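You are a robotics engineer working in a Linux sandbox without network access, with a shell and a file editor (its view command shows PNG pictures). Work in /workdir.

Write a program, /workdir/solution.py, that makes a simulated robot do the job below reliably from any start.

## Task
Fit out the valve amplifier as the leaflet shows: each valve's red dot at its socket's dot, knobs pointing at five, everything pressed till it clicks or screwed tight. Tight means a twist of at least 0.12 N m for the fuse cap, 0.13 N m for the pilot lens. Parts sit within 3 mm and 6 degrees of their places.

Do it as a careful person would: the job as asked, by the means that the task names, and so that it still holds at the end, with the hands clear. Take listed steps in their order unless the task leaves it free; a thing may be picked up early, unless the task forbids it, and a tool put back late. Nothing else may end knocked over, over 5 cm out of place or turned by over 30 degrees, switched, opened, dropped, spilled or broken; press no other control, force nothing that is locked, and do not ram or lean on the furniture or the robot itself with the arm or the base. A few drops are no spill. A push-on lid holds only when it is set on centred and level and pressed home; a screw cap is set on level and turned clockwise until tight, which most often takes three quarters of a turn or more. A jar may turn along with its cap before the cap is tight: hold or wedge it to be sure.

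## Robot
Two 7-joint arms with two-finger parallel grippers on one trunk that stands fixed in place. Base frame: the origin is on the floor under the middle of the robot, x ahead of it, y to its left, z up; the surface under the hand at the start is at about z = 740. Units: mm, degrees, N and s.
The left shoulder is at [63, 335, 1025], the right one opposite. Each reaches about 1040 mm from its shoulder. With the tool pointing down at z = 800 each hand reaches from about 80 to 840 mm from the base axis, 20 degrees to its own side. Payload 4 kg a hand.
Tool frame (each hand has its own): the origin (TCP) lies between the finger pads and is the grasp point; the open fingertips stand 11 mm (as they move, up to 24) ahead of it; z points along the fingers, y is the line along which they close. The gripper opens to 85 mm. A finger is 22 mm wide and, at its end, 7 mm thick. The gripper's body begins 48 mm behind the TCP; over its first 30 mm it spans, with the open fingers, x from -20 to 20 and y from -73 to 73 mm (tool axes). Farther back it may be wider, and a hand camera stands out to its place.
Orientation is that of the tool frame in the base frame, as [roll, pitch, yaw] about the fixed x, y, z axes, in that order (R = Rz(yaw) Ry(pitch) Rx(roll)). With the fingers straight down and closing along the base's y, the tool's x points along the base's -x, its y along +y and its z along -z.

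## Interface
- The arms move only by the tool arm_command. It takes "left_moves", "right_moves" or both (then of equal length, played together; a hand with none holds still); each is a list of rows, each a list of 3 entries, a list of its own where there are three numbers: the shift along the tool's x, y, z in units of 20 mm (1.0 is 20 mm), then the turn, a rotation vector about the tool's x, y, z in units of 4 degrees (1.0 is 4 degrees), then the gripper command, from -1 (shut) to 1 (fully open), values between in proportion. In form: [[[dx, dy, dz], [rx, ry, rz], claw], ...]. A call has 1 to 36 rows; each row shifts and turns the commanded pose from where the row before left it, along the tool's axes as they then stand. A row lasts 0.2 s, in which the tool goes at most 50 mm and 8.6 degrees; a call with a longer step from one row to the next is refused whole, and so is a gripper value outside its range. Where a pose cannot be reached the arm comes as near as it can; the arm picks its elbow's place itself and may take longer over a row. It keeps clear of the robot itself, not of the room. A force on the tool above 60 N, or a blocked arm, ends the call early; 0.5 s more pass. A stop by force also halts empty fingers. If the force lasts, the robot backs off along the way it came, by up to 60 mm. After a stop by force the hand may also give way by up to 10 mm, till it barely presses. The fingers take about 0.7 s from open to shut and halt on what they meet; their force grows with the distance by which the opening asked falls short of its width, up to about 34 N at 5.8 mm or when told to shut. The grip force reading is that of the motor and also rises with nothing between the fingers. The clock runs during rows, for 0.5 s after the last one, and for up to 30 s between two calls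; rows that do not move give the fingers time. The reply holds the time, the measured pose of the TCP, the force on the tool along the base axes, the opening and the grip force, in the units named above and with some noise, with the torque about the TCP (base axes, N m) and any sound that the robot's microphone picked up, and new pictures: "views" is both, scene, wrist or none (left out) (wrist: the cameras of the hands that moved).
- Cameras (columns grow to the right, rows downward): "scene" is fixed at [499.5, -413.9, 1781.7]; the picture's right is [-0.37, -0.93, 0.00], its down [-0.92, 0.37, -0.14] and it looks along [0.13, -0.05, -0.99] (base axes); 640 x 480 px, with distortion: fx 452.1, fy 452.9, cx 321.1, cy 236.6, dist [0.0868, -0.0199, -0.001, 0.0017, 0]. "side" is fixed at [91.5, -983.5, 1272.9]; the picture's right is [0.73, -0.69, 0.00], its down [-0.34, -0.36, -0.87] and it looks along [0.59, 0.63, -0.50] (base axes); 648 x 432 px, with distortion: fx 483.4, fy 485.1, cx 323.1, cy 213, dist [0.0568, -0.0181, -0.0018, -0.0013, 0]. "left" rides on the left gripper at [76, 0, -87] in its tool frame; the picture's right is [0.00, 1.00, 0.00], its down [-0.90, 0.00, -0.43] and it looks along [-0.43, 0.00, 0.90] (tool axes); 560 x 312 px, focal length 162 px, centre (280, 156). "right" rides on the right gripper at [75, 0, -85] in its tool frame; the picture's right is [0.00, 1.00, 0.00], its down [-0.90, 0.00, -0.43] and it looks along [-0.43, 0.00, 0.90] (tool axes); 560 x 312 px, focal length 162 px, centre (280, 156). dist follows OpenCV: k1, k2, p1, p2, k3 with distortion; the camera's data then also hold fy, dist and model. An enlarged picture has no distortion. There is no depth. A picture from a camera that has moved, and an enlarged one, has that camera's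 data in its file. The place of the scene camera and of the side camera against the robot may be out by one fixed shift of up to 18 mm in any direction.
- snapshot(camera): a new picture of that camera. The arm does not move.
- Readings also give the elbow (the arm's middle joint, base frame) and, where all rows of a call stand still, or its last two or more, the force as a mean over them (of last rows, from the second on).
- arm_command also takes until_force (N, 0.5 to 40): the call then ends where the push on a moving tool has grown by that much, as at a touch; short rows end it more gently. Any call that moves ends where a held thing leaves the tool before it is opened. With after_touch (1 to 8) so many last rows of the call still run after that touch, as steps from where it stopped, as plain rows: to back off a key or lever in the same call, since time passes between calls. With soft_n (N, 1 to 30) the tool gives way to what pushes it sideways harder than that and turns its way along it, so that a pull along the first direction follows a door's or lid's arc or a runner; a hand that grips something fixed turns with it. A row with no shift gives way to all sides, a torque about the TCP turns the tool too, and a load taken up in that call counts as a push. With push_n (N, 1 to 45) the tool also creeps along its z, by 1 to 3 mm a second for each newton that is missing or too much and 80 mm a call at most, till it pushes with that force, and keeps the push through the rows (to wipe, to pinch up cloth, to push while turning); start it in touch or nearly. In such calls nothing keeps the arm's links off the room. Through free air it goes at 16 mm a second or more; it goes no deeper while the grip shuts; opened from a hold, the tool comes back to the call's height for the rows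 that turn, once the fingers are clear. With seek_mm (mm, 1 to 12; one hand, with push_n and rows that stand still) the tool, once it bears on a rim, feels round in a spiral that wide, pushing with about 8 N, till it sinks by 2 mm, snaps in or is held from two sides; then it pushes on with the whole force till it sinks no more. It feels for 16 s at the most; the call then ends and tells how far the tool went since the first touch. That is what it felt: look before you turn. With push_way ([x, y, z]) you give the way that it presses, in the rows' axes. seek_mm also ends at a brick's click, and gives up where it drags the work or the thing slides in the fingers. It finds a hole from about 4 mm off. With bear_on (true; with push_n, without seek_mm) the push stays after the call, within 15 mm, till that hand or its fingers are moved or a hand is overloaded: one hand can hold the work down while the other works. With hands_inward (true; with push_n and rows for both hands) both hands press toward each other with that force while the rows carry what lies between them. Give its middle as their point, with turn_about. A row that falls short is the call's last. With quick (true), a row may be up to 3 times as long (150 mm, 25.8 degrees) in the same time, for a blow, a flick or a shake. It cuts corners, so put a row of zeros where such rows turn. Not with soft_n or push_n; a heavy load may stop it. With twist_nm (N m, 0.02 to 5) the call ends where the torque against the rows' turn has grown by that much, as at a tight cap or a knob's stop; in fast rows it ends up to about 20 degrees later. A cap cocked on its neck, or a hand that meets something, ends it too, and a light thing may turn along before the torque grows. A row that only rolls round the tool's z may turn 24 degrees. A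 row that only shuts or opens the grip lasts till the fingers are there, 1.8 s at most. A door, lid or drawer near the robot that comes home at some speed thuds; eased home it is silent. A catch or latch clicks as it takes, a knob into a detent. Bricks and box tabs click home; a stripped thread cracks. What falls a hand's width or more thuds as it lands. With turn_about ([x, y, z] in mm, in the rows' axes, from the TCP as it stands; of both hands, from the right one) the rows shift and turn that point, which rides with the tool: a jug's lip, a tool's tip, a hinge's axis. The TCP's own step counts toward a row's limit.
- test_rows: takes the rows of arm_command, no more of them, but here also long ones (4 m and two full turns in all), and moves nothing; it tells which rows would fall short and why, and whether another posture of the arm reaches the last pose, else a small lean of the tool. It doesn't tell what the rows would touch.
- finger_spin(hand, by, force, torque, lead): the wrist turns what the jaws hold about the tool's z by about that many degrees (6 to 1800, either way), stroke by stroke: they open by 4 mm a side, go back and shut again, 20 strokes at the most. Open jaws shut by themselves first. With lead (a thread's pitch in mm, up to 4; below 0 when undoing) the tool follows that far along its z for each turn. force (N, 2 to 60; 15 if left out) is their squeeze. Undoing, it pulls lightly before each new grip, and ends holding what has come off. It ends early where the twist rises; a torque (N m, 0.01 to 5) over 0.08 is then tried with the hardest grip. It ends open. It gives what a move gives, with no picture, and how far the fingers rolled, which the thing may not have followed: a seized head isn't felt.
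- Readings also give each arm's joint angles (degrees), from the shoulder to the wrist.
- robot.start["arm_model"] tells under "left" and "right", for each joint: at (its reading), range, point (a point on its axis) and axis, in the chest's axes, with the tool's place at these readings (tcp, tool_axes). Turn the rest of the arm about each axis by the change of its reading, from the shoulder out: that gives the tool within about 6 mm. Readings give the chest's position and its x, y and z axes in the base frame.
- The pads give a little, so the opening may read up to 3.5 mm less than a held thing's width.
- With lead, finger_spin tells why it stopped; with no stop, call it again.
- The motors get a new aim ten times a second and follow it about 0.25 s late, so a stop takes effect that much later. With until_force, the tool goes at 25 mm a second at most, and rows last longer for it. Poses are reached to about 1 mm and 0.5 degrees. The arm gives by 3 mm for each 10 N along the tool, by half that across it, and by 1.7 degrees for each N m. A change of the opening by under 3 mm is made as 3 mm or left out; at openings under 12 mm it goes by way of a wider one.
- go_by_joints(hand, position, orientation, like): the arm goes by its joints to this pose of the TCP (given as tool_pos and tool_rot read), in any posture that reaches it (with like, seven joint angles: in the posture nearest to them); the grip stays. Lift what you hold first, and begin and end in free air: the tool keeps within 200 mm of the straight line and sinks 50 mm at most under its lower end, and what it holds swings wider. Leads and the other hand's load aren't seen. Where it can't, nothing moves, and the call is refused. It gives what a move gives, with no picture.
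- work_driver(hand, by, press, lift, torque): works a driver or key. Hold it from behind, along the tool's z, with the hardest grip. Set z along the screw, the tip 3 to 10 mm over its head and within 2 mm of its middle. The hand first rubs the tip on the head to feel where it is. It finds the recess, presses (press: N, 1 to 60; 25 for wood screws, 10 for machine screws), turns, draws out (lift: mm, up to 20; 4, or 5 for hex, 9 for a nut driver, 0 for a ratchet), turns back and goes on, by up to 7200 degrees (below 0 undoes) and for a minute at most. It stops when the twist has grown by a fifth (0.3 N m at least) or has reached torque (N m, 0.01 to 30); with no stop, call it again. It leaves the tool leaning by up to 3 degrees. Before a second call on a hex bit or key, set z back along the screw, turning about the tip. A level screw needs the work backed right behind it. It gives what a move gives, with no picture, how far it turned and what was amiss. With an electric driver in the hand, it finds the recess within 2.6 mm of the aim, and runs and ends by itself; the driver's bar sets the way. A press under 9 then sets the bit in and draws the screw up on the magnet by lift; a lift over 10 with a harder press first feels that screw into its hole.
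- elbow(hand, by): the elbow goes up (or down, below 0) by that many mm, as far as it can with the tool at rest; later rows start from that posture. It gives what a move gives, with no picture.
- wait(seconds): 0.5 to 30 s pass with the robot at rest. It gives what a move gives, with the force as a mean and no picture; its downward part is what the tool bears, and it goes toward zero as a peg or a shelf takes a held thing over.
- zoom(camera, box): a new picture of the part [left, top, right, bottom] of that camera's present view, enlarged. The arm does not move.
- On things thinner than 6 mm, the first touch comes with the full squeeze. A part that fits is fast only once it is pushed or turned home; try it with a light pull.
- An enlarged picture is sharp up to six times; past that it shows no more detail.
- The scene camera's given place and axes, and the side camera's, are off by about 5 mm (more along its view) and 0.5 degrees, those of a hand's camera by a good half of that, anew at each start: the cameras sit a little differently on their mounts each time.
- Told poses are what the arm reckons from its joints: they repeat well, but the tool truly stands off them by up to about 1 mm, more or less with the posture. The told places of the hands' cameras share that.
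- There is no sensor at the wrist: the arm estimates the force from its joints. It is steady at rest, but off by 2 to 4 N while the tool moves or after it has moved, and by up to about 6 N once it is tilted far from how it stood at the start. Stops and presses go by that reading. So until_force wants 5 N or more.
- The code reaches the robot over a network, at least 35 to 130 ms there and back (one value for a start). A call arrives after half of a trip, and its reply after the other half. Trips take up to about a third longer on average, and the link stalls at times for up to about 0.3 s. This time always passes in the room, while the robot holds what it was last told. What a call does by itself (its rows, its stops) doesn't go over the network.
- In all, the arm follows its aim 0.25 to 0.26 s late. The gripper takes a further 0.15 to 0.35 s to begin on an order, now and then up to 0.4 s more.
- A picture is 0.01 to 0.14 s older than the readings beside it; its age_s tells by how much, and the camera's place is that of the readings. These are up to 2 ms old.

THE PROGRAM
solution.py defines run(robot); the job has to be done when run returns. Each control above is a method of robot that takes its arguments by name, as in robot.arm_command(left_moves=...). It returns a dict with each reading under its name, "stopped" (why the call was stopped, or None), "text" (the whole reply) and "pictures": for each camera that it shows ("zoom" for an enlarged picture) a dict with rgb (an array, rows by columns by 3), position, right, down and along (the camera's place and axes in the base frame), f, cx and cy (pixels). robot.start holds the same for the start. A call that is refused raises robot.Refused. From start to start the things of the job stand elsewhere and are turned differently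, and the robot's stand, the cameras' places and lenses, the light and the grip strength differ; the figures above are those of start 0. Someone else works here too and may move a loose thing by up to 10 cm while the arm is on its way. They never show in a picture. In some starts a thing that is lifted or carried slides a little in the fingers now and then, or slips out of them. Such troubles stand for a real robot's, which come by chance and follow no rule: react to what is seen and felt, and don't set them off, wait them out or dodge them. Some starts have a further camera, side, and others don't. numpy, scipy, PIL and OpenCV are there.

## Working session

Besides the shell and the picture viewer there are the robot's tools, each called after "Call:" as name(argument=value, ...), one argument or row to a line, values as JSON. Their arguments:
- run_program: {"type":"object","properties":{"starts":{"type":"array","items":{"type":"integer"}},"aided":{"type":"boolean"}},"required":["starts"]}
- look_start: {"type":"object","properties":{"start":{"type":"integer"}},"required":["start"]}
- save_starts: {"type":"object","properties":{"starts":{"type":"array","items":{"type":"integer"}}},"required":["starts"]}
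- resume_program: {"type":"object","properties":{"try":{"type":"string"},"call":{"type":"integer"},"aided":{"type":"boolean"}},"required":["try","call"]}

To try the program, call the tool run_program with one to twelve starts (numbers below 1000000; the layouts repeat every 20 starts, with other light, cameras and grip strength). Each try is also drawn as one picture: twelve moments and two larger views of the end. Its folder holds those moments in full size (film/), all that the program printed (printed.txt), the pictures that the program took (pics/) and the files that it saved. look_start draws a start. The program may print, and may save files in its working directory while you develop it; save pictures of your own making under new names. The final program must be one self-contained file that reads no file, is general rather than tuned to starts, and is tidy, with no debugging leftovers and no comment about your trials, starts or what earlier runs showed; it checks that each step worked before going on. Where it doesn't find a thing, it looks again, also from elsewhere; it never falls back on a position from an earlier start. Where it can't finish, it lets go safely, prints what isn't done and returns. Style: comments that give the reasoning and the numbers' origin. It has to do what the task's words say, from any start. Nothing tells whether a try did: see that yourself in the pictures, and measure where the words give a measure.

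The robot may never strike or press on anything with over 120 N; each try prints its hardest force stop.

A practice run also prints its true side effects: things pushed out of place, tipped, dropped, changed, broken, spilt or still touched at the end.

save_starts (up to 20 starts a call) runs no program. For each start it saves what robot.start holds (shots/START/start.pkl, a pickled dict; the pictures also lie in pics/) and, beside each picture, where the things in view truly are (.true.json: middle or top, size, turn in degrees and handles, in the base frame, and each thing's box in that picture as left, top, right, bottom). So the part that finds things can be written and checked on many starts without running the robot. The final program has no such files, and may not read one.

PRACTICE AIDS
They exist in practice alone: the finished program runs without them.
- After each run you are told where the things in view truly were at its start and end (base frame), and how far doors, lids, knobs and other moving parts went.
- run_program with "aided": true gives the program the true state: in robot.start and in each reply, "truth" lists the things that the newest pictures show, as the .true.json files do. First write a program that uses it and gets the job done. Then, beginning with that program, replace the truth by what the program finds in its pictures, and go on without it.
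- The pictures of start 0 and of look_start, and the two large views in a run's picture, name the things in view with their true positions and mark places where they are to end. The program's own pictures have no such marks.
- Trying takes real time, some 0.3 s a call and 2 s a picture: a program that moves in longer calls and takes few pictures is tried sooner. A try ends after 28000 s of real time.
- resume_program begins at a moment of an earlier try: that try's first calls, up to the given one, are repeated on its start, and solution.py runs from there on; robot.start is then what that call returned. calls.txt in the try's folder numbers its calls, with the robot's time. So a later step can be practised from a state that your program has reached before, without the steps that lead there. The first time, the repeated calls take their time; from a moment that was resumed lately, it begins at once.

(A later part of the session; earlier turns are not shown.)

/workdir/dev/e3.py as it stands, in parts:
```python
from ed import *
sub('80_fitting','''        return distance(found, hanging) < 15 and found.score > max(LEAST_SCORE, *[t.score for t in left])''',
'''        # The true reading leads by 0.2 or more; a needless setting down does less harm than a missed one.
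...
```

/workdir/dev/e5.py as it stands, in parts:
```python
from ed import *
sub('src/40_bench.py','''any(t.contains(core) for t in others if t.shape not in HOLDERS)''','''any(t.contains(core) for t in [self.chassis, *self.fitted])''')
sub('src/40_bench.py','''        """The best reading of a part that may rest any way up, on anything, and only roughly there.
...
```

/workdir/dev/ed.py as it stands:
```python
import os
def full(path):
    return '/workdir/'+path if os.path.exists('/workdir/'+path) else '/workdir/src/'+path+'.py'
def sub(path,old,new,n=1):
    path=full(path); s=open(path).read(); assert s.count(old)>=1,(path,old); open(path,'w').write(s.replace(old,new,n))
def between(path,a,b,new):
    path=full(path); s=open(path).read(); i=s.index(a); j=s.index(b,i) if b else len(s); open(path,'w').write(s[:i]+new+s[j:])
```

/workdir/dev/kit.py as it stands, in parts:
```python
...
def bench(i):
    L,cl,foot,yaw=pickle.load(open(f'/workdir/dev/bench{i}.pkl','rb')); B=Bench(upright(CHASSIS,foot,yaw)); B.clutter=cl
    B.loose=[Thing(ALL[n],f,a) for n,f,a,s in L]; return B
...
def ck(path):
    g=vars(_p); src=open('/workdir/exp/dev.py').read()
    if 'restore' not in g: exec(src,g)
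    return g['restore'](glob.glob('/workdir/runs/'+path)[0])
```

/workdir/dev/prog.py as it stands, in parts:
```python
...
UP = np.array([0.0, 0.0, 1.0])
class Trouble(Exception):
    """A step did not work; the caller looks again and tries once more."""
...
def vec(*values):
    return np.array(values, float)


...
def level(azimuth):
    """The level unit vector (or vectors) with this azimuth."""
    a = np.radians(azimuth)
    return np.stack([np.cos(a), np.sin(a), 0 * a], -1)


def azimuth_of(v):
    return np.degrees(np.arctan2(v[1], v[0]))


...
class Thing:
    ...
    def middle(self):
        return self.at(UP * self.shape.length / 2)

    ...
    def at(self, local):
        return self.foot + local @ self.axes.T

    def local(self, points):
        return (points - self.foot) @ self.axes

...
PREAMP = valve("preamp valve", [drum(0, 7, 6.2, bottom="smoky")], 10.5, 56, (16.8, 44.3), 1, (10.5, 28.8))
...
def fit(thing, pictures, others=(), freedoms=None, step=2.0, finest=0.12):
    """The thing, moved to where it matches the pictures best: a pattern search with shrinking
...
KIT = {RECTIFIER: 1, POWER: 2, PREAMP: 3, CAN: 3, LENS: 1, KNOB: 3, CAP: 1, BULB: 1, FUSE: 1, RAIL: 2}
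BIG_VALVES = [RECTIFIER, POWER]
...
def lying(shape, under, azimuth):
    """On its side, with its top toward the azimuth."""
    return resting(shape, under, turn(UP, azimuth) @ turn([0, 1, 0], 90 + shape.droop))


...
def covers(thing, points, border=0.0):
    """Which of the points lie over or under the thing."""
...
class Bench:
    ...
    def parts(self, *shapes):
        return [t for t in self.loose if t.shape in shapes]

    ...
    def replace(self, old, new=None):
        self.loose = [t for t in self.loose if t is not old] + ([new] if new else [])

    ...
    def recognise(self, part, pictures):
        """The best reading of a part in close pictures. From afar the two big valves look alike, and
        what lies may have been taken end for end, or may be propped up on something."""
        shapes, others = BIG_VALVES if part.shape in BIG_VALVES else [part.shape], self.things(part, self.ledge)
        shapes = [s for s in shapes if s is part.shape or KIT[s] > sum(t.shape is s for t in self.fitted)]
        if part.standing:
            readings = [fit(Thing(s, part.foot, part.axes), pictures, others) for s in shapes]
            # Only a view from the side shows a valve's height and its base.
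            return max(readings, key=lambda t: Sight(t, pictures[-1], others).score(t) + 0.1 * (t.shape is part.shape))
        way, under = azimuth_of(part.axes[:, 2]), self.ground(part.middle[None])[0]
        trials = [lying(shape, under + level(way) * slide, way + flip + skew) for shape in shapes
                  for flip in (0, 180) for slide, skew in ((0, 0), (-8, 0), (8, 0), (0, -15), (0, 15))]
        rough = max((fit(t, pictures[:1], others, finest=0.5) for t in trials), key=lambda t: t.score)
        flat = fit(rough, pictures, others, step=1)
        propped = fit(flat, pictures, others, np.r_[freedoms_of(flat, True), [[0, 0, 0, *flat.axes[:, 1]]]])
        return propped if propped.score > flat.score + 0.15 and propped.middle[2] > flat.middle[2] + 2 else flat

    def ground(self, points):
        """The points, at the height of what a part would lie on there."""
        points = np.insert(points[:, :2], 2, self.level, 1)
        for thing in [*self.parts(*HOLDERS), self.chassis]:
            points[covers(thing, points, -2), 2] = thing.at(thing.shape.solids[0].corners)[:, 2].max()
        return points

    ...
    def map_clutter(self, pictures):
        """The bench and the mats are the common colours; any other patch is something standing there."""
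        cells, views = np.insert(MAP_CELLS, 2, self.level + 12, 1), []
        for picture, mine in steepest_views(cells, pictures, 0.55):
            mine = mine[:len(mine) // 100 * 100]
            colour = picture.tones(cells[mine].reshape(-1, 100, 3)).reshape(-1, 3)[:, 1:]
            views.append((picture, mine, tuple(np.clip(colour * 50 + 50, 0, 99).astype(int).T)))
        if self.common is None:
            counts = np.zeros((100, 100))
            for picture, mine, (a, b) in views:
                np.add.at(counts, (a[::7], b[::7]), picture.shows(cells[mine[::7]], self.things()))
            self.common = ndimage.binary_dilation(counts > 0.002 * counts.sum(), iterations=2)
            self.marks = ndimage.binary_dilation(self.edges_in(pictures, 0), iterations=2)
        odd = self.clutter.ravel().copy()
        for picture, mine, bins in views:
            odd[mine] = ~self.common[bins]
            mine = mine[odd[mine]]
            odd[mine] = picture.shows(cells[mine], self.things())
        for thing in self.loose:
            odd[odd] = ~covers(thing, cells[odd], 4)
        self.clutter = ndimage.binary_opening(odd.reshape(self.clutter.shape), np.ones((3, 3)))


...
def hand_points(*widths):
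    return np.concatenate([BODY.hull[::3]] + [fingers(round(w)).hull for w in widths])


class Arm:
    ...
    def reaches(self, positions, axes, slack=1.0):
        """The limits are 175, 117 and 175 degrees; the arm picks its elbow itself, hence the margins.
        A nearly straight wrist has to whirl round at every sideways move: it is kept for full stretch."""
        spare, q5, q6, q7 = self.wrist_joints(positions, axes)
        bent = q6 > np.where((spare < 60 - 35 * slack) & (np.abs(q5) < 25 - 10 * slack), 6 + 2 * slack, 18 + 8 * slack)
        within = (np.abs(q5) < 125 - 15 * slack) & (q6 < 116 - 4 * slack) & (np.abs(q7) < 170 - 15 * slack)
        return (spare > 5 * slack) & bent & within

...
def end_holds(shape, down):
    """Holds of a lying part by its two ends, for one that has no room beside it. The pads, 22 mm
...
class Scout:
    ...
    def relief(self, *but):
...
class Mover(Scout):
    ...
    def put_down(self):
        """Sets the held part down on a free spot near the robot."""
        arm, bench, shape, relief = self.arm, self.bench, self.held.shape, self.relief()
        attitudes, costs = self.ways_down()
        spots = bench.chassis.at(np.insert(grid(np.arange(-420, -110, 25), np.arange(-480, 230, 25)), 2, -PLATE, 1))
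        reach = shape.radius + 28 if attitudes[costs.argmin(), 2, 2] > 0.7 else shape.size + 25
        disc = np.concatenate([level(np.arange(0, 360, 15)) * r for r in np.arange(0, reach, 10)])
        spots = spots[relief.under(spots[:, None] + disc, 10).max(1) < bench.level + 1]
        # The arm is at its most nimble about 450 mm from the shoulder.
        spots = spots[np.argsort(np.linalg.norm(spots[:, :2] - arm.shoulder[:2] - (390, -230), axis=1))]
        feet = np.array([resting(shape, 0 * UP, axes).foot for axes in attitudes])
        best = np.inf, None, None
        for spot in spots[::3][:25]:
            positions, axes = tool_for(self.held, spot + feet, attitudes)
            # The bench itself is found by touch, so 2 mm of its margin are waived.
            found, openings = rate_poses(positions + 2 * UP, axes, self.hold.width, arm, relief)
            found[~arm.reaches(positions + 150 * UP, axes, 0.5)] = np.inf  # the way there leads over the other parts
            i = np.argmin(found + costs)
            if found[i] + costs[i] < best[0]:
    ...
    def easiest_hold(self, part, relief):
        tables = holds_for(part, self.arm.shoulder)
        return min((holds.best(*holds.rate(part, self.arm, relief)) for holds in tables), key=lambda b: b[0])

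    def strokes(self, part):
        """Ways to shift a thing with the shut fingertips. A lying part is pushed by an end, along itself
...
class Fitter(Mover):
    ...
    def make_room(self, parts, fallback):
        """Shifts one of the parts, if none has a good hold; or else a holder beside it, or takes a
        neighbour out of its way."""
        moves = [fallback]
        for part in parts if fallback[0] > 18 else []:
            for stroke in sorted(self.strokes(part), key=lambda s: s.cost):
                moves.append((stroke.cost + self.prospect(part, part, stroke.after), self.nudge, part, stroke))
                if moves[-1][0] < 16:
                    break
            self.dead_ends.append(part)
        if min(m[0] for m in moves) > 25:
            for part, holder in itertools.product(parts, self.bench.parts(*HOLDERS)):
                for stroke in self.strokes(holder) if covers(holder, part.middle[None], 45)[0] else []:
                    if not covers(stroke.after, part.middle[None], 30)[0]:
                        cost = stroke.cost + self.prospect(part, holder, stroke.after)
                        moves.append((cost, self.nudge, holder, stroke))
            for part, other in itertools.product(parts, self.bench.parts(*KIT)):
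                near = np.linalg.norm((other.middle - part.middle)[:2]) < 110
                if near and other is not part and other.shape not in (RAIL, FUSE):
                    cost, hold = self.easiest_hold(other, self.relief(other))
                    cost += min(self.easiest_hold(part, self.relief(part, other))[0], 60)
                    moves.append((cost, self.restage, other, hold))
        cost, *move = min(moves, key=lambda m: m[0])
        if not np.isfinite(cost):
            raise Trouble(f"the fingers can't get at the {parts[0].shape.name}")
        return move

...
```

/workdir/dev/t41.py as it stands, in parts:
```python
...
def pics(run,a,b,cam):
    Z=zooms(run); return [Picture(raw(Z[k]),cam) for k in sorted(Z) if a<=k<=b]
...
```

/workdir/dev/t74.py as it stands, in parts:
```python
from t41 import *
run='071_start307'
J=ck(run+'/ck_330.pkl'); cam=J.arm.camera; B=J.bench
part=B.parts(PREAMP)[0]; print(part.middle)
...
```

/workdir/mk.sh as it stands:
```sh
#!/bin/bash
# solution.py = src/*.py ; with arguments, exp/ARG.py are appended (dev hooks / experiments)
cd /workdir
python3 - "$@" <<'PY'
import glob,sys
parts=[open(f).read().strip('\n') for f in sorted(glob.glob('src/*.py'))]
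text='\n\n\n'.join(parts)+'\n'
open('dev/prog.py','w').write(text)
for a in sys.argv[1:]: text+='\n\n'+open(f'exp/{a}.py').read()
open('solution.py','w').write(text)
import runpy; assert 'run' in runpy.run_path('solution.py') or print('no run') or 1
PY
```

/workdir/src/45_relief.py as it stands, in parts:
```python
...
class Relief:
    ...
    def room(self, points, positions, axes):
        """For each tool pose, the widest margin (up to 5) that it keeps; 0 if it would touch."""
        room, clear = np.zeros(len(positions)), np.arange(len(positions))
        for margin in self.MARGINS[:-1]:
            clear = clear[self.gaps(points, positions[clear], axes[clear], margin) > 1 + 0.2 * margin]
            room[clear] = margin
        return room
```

```bash
cd /workdir; cat src/45_relief.py; grep -E "> restage preamp" runs/067_start287/log.txt runs/062_start267/log.txt | cut -c1-200; cd dev; cat > t75.py <<'E'
from t41 import *
run='071_start307'
for c in ('ck_330','ck_339'):
    J=ck(run+'/%s.pkl'%c); cam=J.arm.camera; B=J.bench; arm=J.arm
    part=B.parts(PREAMP)[0]; B.replace(part); print(B.chassis.foot,B.chassis.yaw)
    R=J.relief()
    for x,y,az in ((713.3,-297,4),(713.3,-296,4),(711.9,-295.1,5),(713.3,-297,0),(713,-298.5,0),(725,-296.2,184),(740,-298,0),(690,-298,0),(670,-298,0)):
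        t=lying(PREAMP,vec(x,y,B.level),az)
        cost,h=J.easiest_hold(t,R)
        H=end_holds(PREAMP,round(azimuth_of(-t.axes[2]))); P,A=t.at(H.positions),t.axes@H.axes
        ok=arm.reaches(P,A)&arm.reaches(P+60*UP,A,.5); room=R.room(hand_points(H.width,H.width+7),P,A)
        B.loose.append(t); n=len(list(J.strokes(t))); B.replace(t)
        print(x,y,az,round(cost,1),ok.sum(),(room>0).sum(),(ok&(room>0)).sum(),'strokes',n)
E
python t75.py
```

```text
@functools.lru_cache(64)
def heights_of(thing):
    """For each solid of the thing: the map's cells under it and the height of its top there."""
    found = []
    for solid in thing.shape.solids:
        corners = thing.at(solid.corners)[:, :2] - MAP_CORNER
        low, high = np.clip([corners.min(0), corners.max(0) + 2], 0, MAP_SIZE).astype(int)
        cells = grid(np.arange(low[0], high[0]), np.arange(low[1], high[1]))
        enter, leave = solid.crossing(thing.local(np.insert(cells + MAP_CORNER, 2, 0, 1)), thing.axes[2:])
        found.append((tuple(cells[leave > enter].astype(int).T), leave[leave > enter]))
    return found


class Relief:
    """Heights above the bench in cells of 1 mm, grown sideways by each of MARGINS. What is above
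    them is clear, and stays clear on the way straight up."""

    MARGINS = (1, 2, 3, 5, 10)

    def __init__(self, level_z, things=(), clutter=None):
        self.level = float(level_z)
        heights = np.zeros(MAP_SIZE, np.uint8)
        if clutter is not None:
            heights[:] = 25 * np.kron(clutter, np.ones((2, 2), np.uint8))  # the guitar's knobs and their block
            heights[:, -150:] = 100  # the guitar
        for thing in things:
            for cells, top in heights_of(thing):
                heights[cells] = np.maximum(heights[cells], np.clip(np.ceil(top - level_z), 0, 255))
        discs = {m: cv2.getStructuringElement(cv2.MORPH_ELLIPSE, (2 * m + 1,) * 2) for m in self.MARGINS}
        self.grown = {m: cv2.dilate(heights, disc) for m, disc in discs.items()}

    def under(self, points, margin):
        cells = np.clip(np.rint(points[..., :2] - MAP_CORNER.astype(np.float32)).astype(np.int32), 0, MAP_SIZE - 1)
        return self.level + self.grown[margin][cells[..., 0], cells[..., 1]]

    def gaps(self, points, positions, axes, margin):
        """For each tool pose, how far the tool's points are above the grown relief."""
        frames = np.float32(np.concatenate([axes, (positions - [*MAP_CORNER, self.level])[..., None]], -1))
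        points, gaps = np.float32(np.insert(points, 3, 1, 1).T), []
        for i in range(0, len(frames), 20):
            x, y, z = frames[i:i + 20].transpose(1, 0, 2) @ points
            under = cv2.remap(self.grown[margin], y, x, cv2.INTER_NEAREST, borderMode=cv2.BORDER_REPLICATE)
            gaps += list((z - under).min(1))
        return np.array(gaps)

    def room(self, points, positions, axes):
        """For each tool pose, the widest margin (up to 5) that it keeps; 0 if it would touch."""
        room, clear = np.zeros(len(positions)), np.arange(len(positions))
        for margin in self.MARGINS[:-1]:
            clear = clear[self.gaps(points, positions[clear], axes[clear], margin) > 1 + 0.2 * margin]
            room[clear] = margin
        return room
runs/067_start287/log.txt: 755 249 > restage preamp valve [ 591.5 -320.4  750.6] L-23 s1.01 ([-20.6   0.   36. ], A[ 0. 70.  0.], 21.00, 41.00)
runs/067_start287/log.txt: 795 288 > restage preamp valve [ 711.9 -295.1  750.6] L5 s1.01 ([-14.   11.5  27.9], A[ 90. -20. -90.], 55.86, 75.86)
runs/067_start287/log.txt: 818 304 > restage preamp valve [ 421.5 -569.5  750.6] L-137 s1.05 ([-18.3   0.   37.4], A[ 0. 70.  0.], 21.00, 41.00)
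runs/062_start267/log.txt: 297 259 > restage preamp valve [ 592.4 -321.4  750.7] L-21 s1.11 ([-20.6   0.   36. ], A[ 0. 70.  0.], 21.00, 41.00)
runs/062_start267/log.txt: 329 297 > restage preamp valve [ 718.  -295.8  750.7] L-174 s0.81 ([-15.8  -8.9  27.9], A[-90. -10.  90.], 55.86, 75.86)
runs/062_start267/log.txt: 344 314 > restage preamp valve [ 420.6 -571.2  750.7] L-106 s1.10 ([-18.3   0.   37.4], A[ 0. 70.  0.], 21.00, 41.00)
[ 739.9 -490.   793.8] 0.02152429803556332
713.3 -297 4 inf 270 0 0 strokes 0
713.3 -296 4 inf 270 0 0 strokes 0
711.9 -295.1 5 21.3 270 10 10 strokes 0
713.3 -297 0 inf 270 0 0 strokes 0
713 -298.5 0 inf 270 0 0 strokes 0
725 -296.2 184 inf 270 0 0 strokes 0
740 -298 0 15.2 240 18 18 strokes 0
690 -298 0 13.8 270 31 31 strokes 0
670 -298 0 14.6 270 31 31 strokes 0
[ 739.9 -490.   793.8] 0.02152429803556332
713.3 -297 4 inf 270 0 0 strokes 0
713.3 -296 4 inf 270 0 0 strokes 0
711.9 -295.1 5 inf 270 0 0 strokes 0
713.3 -297 0 inf 270 0 0 strokes 0
713 -298.5 0 inf 270 0 0 strokes 0
725 -296.2 184 inf 270 0 0 strokes 0
740 -298 0 22.4 240 4 4 strokes 0
690 -298 0 21.8 270 6 6 strokes 0
670 -298 0 15.1 270 32 32 strokes 0
```

```bash
cd /workdir/dev; sed -i 's/    R=J.relief()/    cl=np.argwhere(B.clutter)*2+MAP_CORNER; near=cl[np.linalg.norm(cl-(713,-297),axis=1)<120]; print("clutter",len(near),near.min(0) if len(near) else 0,near.max(0) if len(near) else 0); B.clutter[:,300:470]=0; R=J.relief()/' t75.py; python t75.py
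```

```text
[ 739.9 -490.   793.8] 0.02152429803556332
clutter 24 [ 686. -302.] [ 692. -292.]
713.3 -297 4 15.2 270 20 20 strokes 24
713.3 -296 4 14.6 270 29 29 strokes 24
711.9 -295.1 5 14.6 270 31 31 strokes 24
713.3 -297 0 13.8 270 34 34 strokes 8
713 -298.5 0 14.6 270 29 29 strokes 8
725 -296.2 184 14.6 270 27 27 strokes 21
740 -298 0 13.8 240 18 18 strokes 7
690 -298 0 13.8 270 31 31 strokes 8
670 -298 0 13.8 270 31 31 strokes 8
[ 739.9 -490.   793.8] 0.02152429803556332
clutter 155 [ 646. -310.] [ 780. -290.]
713.3 -297 4 15.2 270 21 21 strokes 16
713.3 -296 4 14.6 270 30 30 strokes 16
711.9 -295.1 5 14.6 270 32 32 strokes 16
713.3 -297 0 13.8 270 35 35 strokes 8
713 -298.5 0 14.6 270 30 30 strokes 8
725 -296.2 184 14.6 270 28 28 strokes 14
740 -298 0 13.8 240 18 18 strokes 7
690 -298 0 13.8 270 32 32 strokes 8
670 -298 0 13.8 270 32 32 strokes 8
```

```bash
cd /workdir/dev && cat > e4.py <<'E'
from ed import *
between('40_bench','        way, under = azimuth_of(part.axes[:, 2]), self.ground(part.middle[None])[0]\n','        flat = fit(rough, pictures','''        rough = part
        for _ in range(2):
            way, under = azimuth_of(rough.axes[:, 2]), self.ground(rough.middle[None])[0]
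            trials = [lying(shape, under + level(way) * slide, way + flip + skew) for shape in shapes
                      for flip in (0, 180) for slide, skew in ((0, 0), (-8, 0), (8, 0), (0, -15), (0, 15))]
            rough = max((fit(t, pictures[:1], others, finest=0.5) for t in trials), key=lambda t: t.score)
            if rough.score > 1:
                break
''')
sub('40_bench','''        for thing in self.loose:
            odd[odd] = ~covers(thing, cells[odd], 4)
''','''        for thing in [self.chassis, *self.loose]:  # the deep shade beside the chassis has colours of its own
            odd[odd] = ~covers(thing, cells[odd], 25 if thing is self.chassis else 4)
''')
sub('80_fitting','''raise Trouble(f"the fingers can't get at the {parts[0].shape.name}")''','''raise Trouble(f"the fingers can't get at the {parts[0].shape.name}", *map(knocked, parts))''')
sub('70_moving','''        spots = spots[np.argsort(np.linalg.norm(spots[:, :2] - arm.shoulder[:2] - (390, -230), axis=1))]
''','''        order = np.linalg.norm(spots[:, :2] - arm.shoulder[:2] - (390, -230), axis=1)
        if shape in BIG_VALVES:  # should it topple, it is not to set another part rolling, nor to fall off the bench
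            near = [covers(t, spots, shape.length + 20) for t in bench.parts(*KIT)]
            order += 200 * np.any([bench.chassis.local(spots)[:, 0] < -330, *near], 0)
        spots = spots[np.argsort(order)]
''')
E
python e4.py && cd .. && ./mk.sh dev job && cd dev && cat > t76.py <<'E'
from t41 import *
run='071_start307'
J=ck(run+'/ck_330.pkl'); cam=J.arm.camera; B=J.bench
part=B.parts(PREAMP)[0]; B.replace(part)
for P,g in ((pics(run,117,124,cam),(693.9,-295.5,15)),(pics(run,167,171,cam),(724.8,-292.5,146))):
    t=time.time(); f=B.recognise(lying(PREAMP,vec(*g[:2],B.level),g[2]),P); print(f.middle,azimuth_of(f.axes[:,2]),f.score,time.time()-t)
E
python t76.py; grep -n "def \|^if\|^for" t19.py | tail -8; sed -n '40,80p' t19.py
```

```text
[ 713.2 -295.9  751.2] 4.9866786649811505 0.9697567073598041 1.5352089405059814
[ 718.8 -296.7  751.2] -178.22235823004775 0.6922857207835994 1.4624695777893066
36:    def follow(s,poses,step=40,**o):
38:    def traverse(s,p): s.follow(p)
39:    def rest(s,*a): pass
40:    def grip(s,o): s.opening=o; s.width=o or s.next_width
41:    def picture(s,*a): return None
42:    def feel(s,p,f=6): s.position=p+SLIDE*UP; s.aim=s.position,s.axes; return True
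43:def dry(i):
51:if __name__=='__main__':
    def grip(s,o): s.opening=o; s.width=o or s.next_width
    def picture(s,*a): return None
    def feel(s,p,f=6): s.position=p+SLIDE*UP; s.aim=s.position,s.axes; return True
def dry(i):
    J=Dry(FakeRobot(i)); J.bench=bench(i); J.arm.__class__=DryArm; J.was_lying=False
    B=J.bench
    if not B.parts(RAIL):
        for st in B.parts(STAND): B.loose+=[upright(RAIL,st.at(vec(x,0,4)),st.yaw+90) for x in (-24,24)]
    if B.missing(RECTIFIER)<0:
        r=[t for t in B.parts(RECTIFIER) if t.standing][0]; r.shape=POWER
    return J
if __name__=='__main__':
  V='-v' in sys.argv; Q='-q' in sys.argv
  for i in [int(a) for a in sys.argv[1:] if a[0]!='-']:
    J=dry(i); t0=time.time(); n=0; print('== layout',i,{k.name:J.bench.missing(k) for k in {**HOLDERS,**KIT} if J.bench.missing(k)})
    for p in [] if Q else J.bench.parts(*KIT):
        try: J.examine(p)
        except Trouble as e: print('  LOOKFAIL',p.shape.name,p.middle,e)
    for shape,place in STEPS[:6]+STEPS[-2:] if Q else STEPS:
        home=J.home_of(shape,place)
        for k in range(6):
            J.note=''
            try: move,*args=J.plan(home); J.was_lying=not args[0].standing; r=move(*args); n+=1
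            except Trouble as e: print('  FAIL',shape.name,e,[p.middle.round() for p in J.bench.parts(shape)]); J.held=None; break
            if V or move.__name__=='nudge' or args[0].shape is not shape or k>2 or 'via' in J.note: print('  ',move.__name__,args[0].shape.name,args[0].middle[:2].round(),'S' if args[0].standing else 'L',J.note,flush=True)
            if r: break
    print('   moves',n,'%.0fs'%(time.time()-t0),flush=True)
```

```bash
cd /workdir; ls; wc -l src/*; grep -n "say(" src/*; cat mk.sh
```

```text
b.sh
dev
exp
fallback1.py
hs.sh
lg.sh
mk.sh
mont.py
pics
rect.py
rl.sh
runs
shots
sl.sh
solution.py
src
src_bak1
src_bak2
src_bak3
src_bak4
src_bak5
start0
v
    16 src/00_head.py
    65 src/10_base.py
   163 src/20_shapes.py
    60 src/25_parts.py
   209 src/30_pictures.py
   323 src/40_bench.py
    52 src/45_relief.py
   176 src/50_arm.py
   176 src/55_holds.py
   355 src/60_looking.py
   236 src/70_moving.py
   325 src/80_fitting.py
    19 src/90_run.py
  2175 total
src/80_fitting.py:82:        say("STAND", found.score, distance(found, hanging), found.foot - hanging.foot, [(t.score, t.foot - stand.foot) for t in left])
#!/bin/bash
# solution.py = src/*.py ; with arguments, exp/ARG.py are appended (dev hooks / experiments)
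cd /workdir
python3 - "$@" <<'PY'
import glob,sys
parts=[open(f).read().strip('\n') for f in sorted(glob.glob('src/*.py'))]
text='\n\n\n'.join(parts)+'\n'
open('dev/prog.py','w').write(text)
for a in sys.argv[1:]: text+='\n\n'+open(f'exp/{a}.py').read()
open('solution.py','w').write(text)
import runpy; assert 'run' in runpy.run_path('solution.py') or print('no run') or 1
PY
```

```bash
cd /workdir; cat dev/e4.py; cat dev/t19.py
```

```text
from ed import *
between('40_bench','        way, under = azimuth_of(part.axes[:, 2]), self.ground(part.middle[None])[0]\n','        flat = fit(rough, pictures','''        rough = part
        for _ in range(2):
            way, under = azimuth_of(rough.axes[:, 2]), self.ground(rough.middle[None])[0]
            trials = [lying(shape, under + level(way) * slide, way + flip + skew) for shape in shapes
                      for flip in (0, 180) for slide, skew in ((0, 0), (-8, 0), (8, 0), (0, -15), (0, 15))]
            rough = max((fit(t, pictures[:1], others, finest=0.5) for t in trials), key=lambda t: t.score)
            if rough.score > 1:
                break
''')
sub('40_bench','''        for thing in self.loose:
            odd[odd] = ~covers(thing, cells[odd], 4)
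''','''        for thing in [self.chassis, *self.loose]:  # the deep shade beside the chassis has colours of its own
            odd[odd] = ~covers(thing, cells[odd], 25 if thing is self.chassis else 4)
''')
sub('80_fitting','''raise Trouble(f"the fingers can't get at the {parts[0].shape.name}")''','''raise Trouble(f"the fingers can't get at the {parts[0].shape.name}", *map(knocked, parts))''')
sub('70_moving','''        spots = spots[np.argsort(np.linalg.norm(spots[:, :2] - arm.shoulder[:2] - (390, -230), axis=1))]
''','''        order = np.linalg.norm(spots[:, :2] - arm.shoulder[:2] - (390, -230), axis=1)
        if shape in BIG_VALVES:  # should it topple, it is not to set another part rolling, nor to fall off the bench
            near = [covers(t, spots, shape.length + 20) for t in bench.parts(*KIT)]
            order += 200 * np.any([bench.chassis.local(spots)[:, 0] < -330, *near], 0)
        spots = spots[np.argsort(order)]
''')
from kit import *
# dry run of the planner with the real travel / look
class Dry(Fitter):
    note=''
    def look_again(s,*a): pass
    def approach(s,part,p,a,o): s.rise(); s.arm.grip(o); s.travel(p,a)
    def grasp(s,part,hold):
        s.arm.next_width=hold.width; Fitter.grasp(s,part,hold)
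    def let_go(s,o): s.note+=' A%s o%.0f'%(angles_of(s.arm.aim[1]).round(),o); Fitter.let_go(s,o)
    def examine(s,p):
        s.arm.opening=85; s.close_look(p); way=azimuth_of(p.axes[:,2])
        s.note+=' at%s'%p.middle[:2].round()
        if not p.standing:
            if p.shape.dot: s.close_look(p,way+vec(90,-90,45,-45,135,-135))
            if p.shape is CAN:
                for e in (0,180):
                    s.close_look(p,[way+e]); eye=s.arm.aim[0]+s.arm.aim[1]@s.arm.eye; c=unit(eye-p.middle)@level(way+e)
                    if c<0.45: print('   steep lid view',p.middle,c)
            return lying(p.shape,vec(*p.middle[:2],s.bench.level),azimuth_of(p.axes[:,2]))
        if p.shape.dot:
            p=p.moved(0,turn(UP,np.random.uniform(0,360))) if s.was_lying else p
            s.close_look(p,p.yaw+vec(0,20,-20,180,40,-40,150,-150))
        return p
    def insert(s,p,a,h): s.arm.go(p,a)
    def set_right(s,h):
        s.arm.opening=85; s.close_look(h)
        if h.shape.dot: s.close_look(h,h.yaw+vec(0,15,-15))
    def nudge(s,part,st): s.shifted.add(part.shape); s.travel(st.start+31*UP,st.axes); s.bench.replace(part,st.after); shove(s.bench,part,st); s.note+=' c%.1f %s %s rolled=%s'%(st[0],st[4].round(),angles_of(st[3]).round(),st[5])
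def shove(B,part,st):
    d=st.after.middle-part.middle; L=np.linalg.norm(d); u=d/L
    for o in B.parts(*KIT):
        v=o.middle-part.middle
        if o is not st.after and not o.standing and np.linalg.norm(v-u*(v@u))<18 and 0<v@u<L+56: B.replace(o,o.moved(u*(L+56-v@u)))
class DryArm(Arm):
    next_width=0
    def follow(s,poses,step=40,**o):
        s.aim=poses[-1]; s.position,s.axes=s.aim; s.width=s.opening or s.next_width; return True
    def traverse(s,p): s.follow(p)
    def rest(s,*a): pass
    def grip(s,o): s.opening=o; s.width=o or s.next_width
    def picture(s,*a): return None
    def feel(s,p,f=6): s.position=p+SLIDE*UP; s.aim=s.position,s.axes; return True
def dry(i):
    J=Dry(FakeRobot(i)); J.bench=bench(i); J.arm.__class__=DryArm; J.was_lying=False
    B=J.bench
    if not B.parts(RAIL):
        for st in B.parts(STAND): B.loose+=[upright(RAIL,st.at(vec(x,0,4)),st.yaw+90) for x in (-24,24)]
    if B.missing(RECTIFIER)<0:
        r=[t for t in B.parts(RECTIFIER) if t.standing][0]; r.shape=POWER
    return J
if __name__=='__main__':
  V='-v' in sys.argv; Q='-q' in sys.argv
  for i in [int(a) for a in sys.argv[1:] if a[0]!='-']:
    J=dry(i); t0=time.time(); n=0; print('== layout',i,{k.name:J.bench.missing(k) for k in {**HOLDERS,**KIT} if J.bench.missing(k)})
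    for p in [] if Q else J.bench.parts(*KIT):
        try: J.examine(p)
        except Trouble as e: print('  LOOKFAIL',p.shape.name,p.middle,e)
    for shape,place in STEPS[:6]+STEPS[-2:] if Q else STEPS:
        home=J.home_of(shape,place)
        for k in range(6):
            J.note=''
            try: move,*args=J.plan(home); J.was_lying=not args[0].standing; r=move(*args); n+=1
            except Trouble as e: print('  FAIL',shape.name,e,[p.middle.round() for p in J.bench.parts(shape)]); J.held=None; break
            if V or move.__name__=='nudge' or args[0].shape is not shape or k>2 or 'via' in J.note: print('  ',move.__name__,args[0].shape.name,args[0].middle[:2].round(),'S' if args[0].standing else 'L',J.note,flush=True)
            if r: break
    print('   moves',n,'%.0fs'%(time.time()-t0),flush=True)
```

```bash
cd /workdir; cp -r src src_bak6; sed -i '/say("STAND"/d' src/80_fitting.py; ./mk.sh; awk 'length>120' solution.py | wc -l; (cd dev; timeout 400 python t19.py -q 1 7 8 9 2>&1 | tail -40)
```

```text
0
== layout 1 {'power valve': 1}
Traceback (most recent call last):
  File "/workdir/dev/t19.py", line 62, in <module>
    try: move,*args=J.plan(home); J.was_lying=not args[0].standing; r=move(*args); n+=1
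                    ~~~~~~^^^^^^
  File "/workdir/dev/prog.py", line 1891, in plan
    cost, *move = min(moves, key=lambda m: m[0])
                  ~~~^^^^^^^^^^^^^^^^^^^^^^^^^^^
ValueError: min() iterable argument is empty
```

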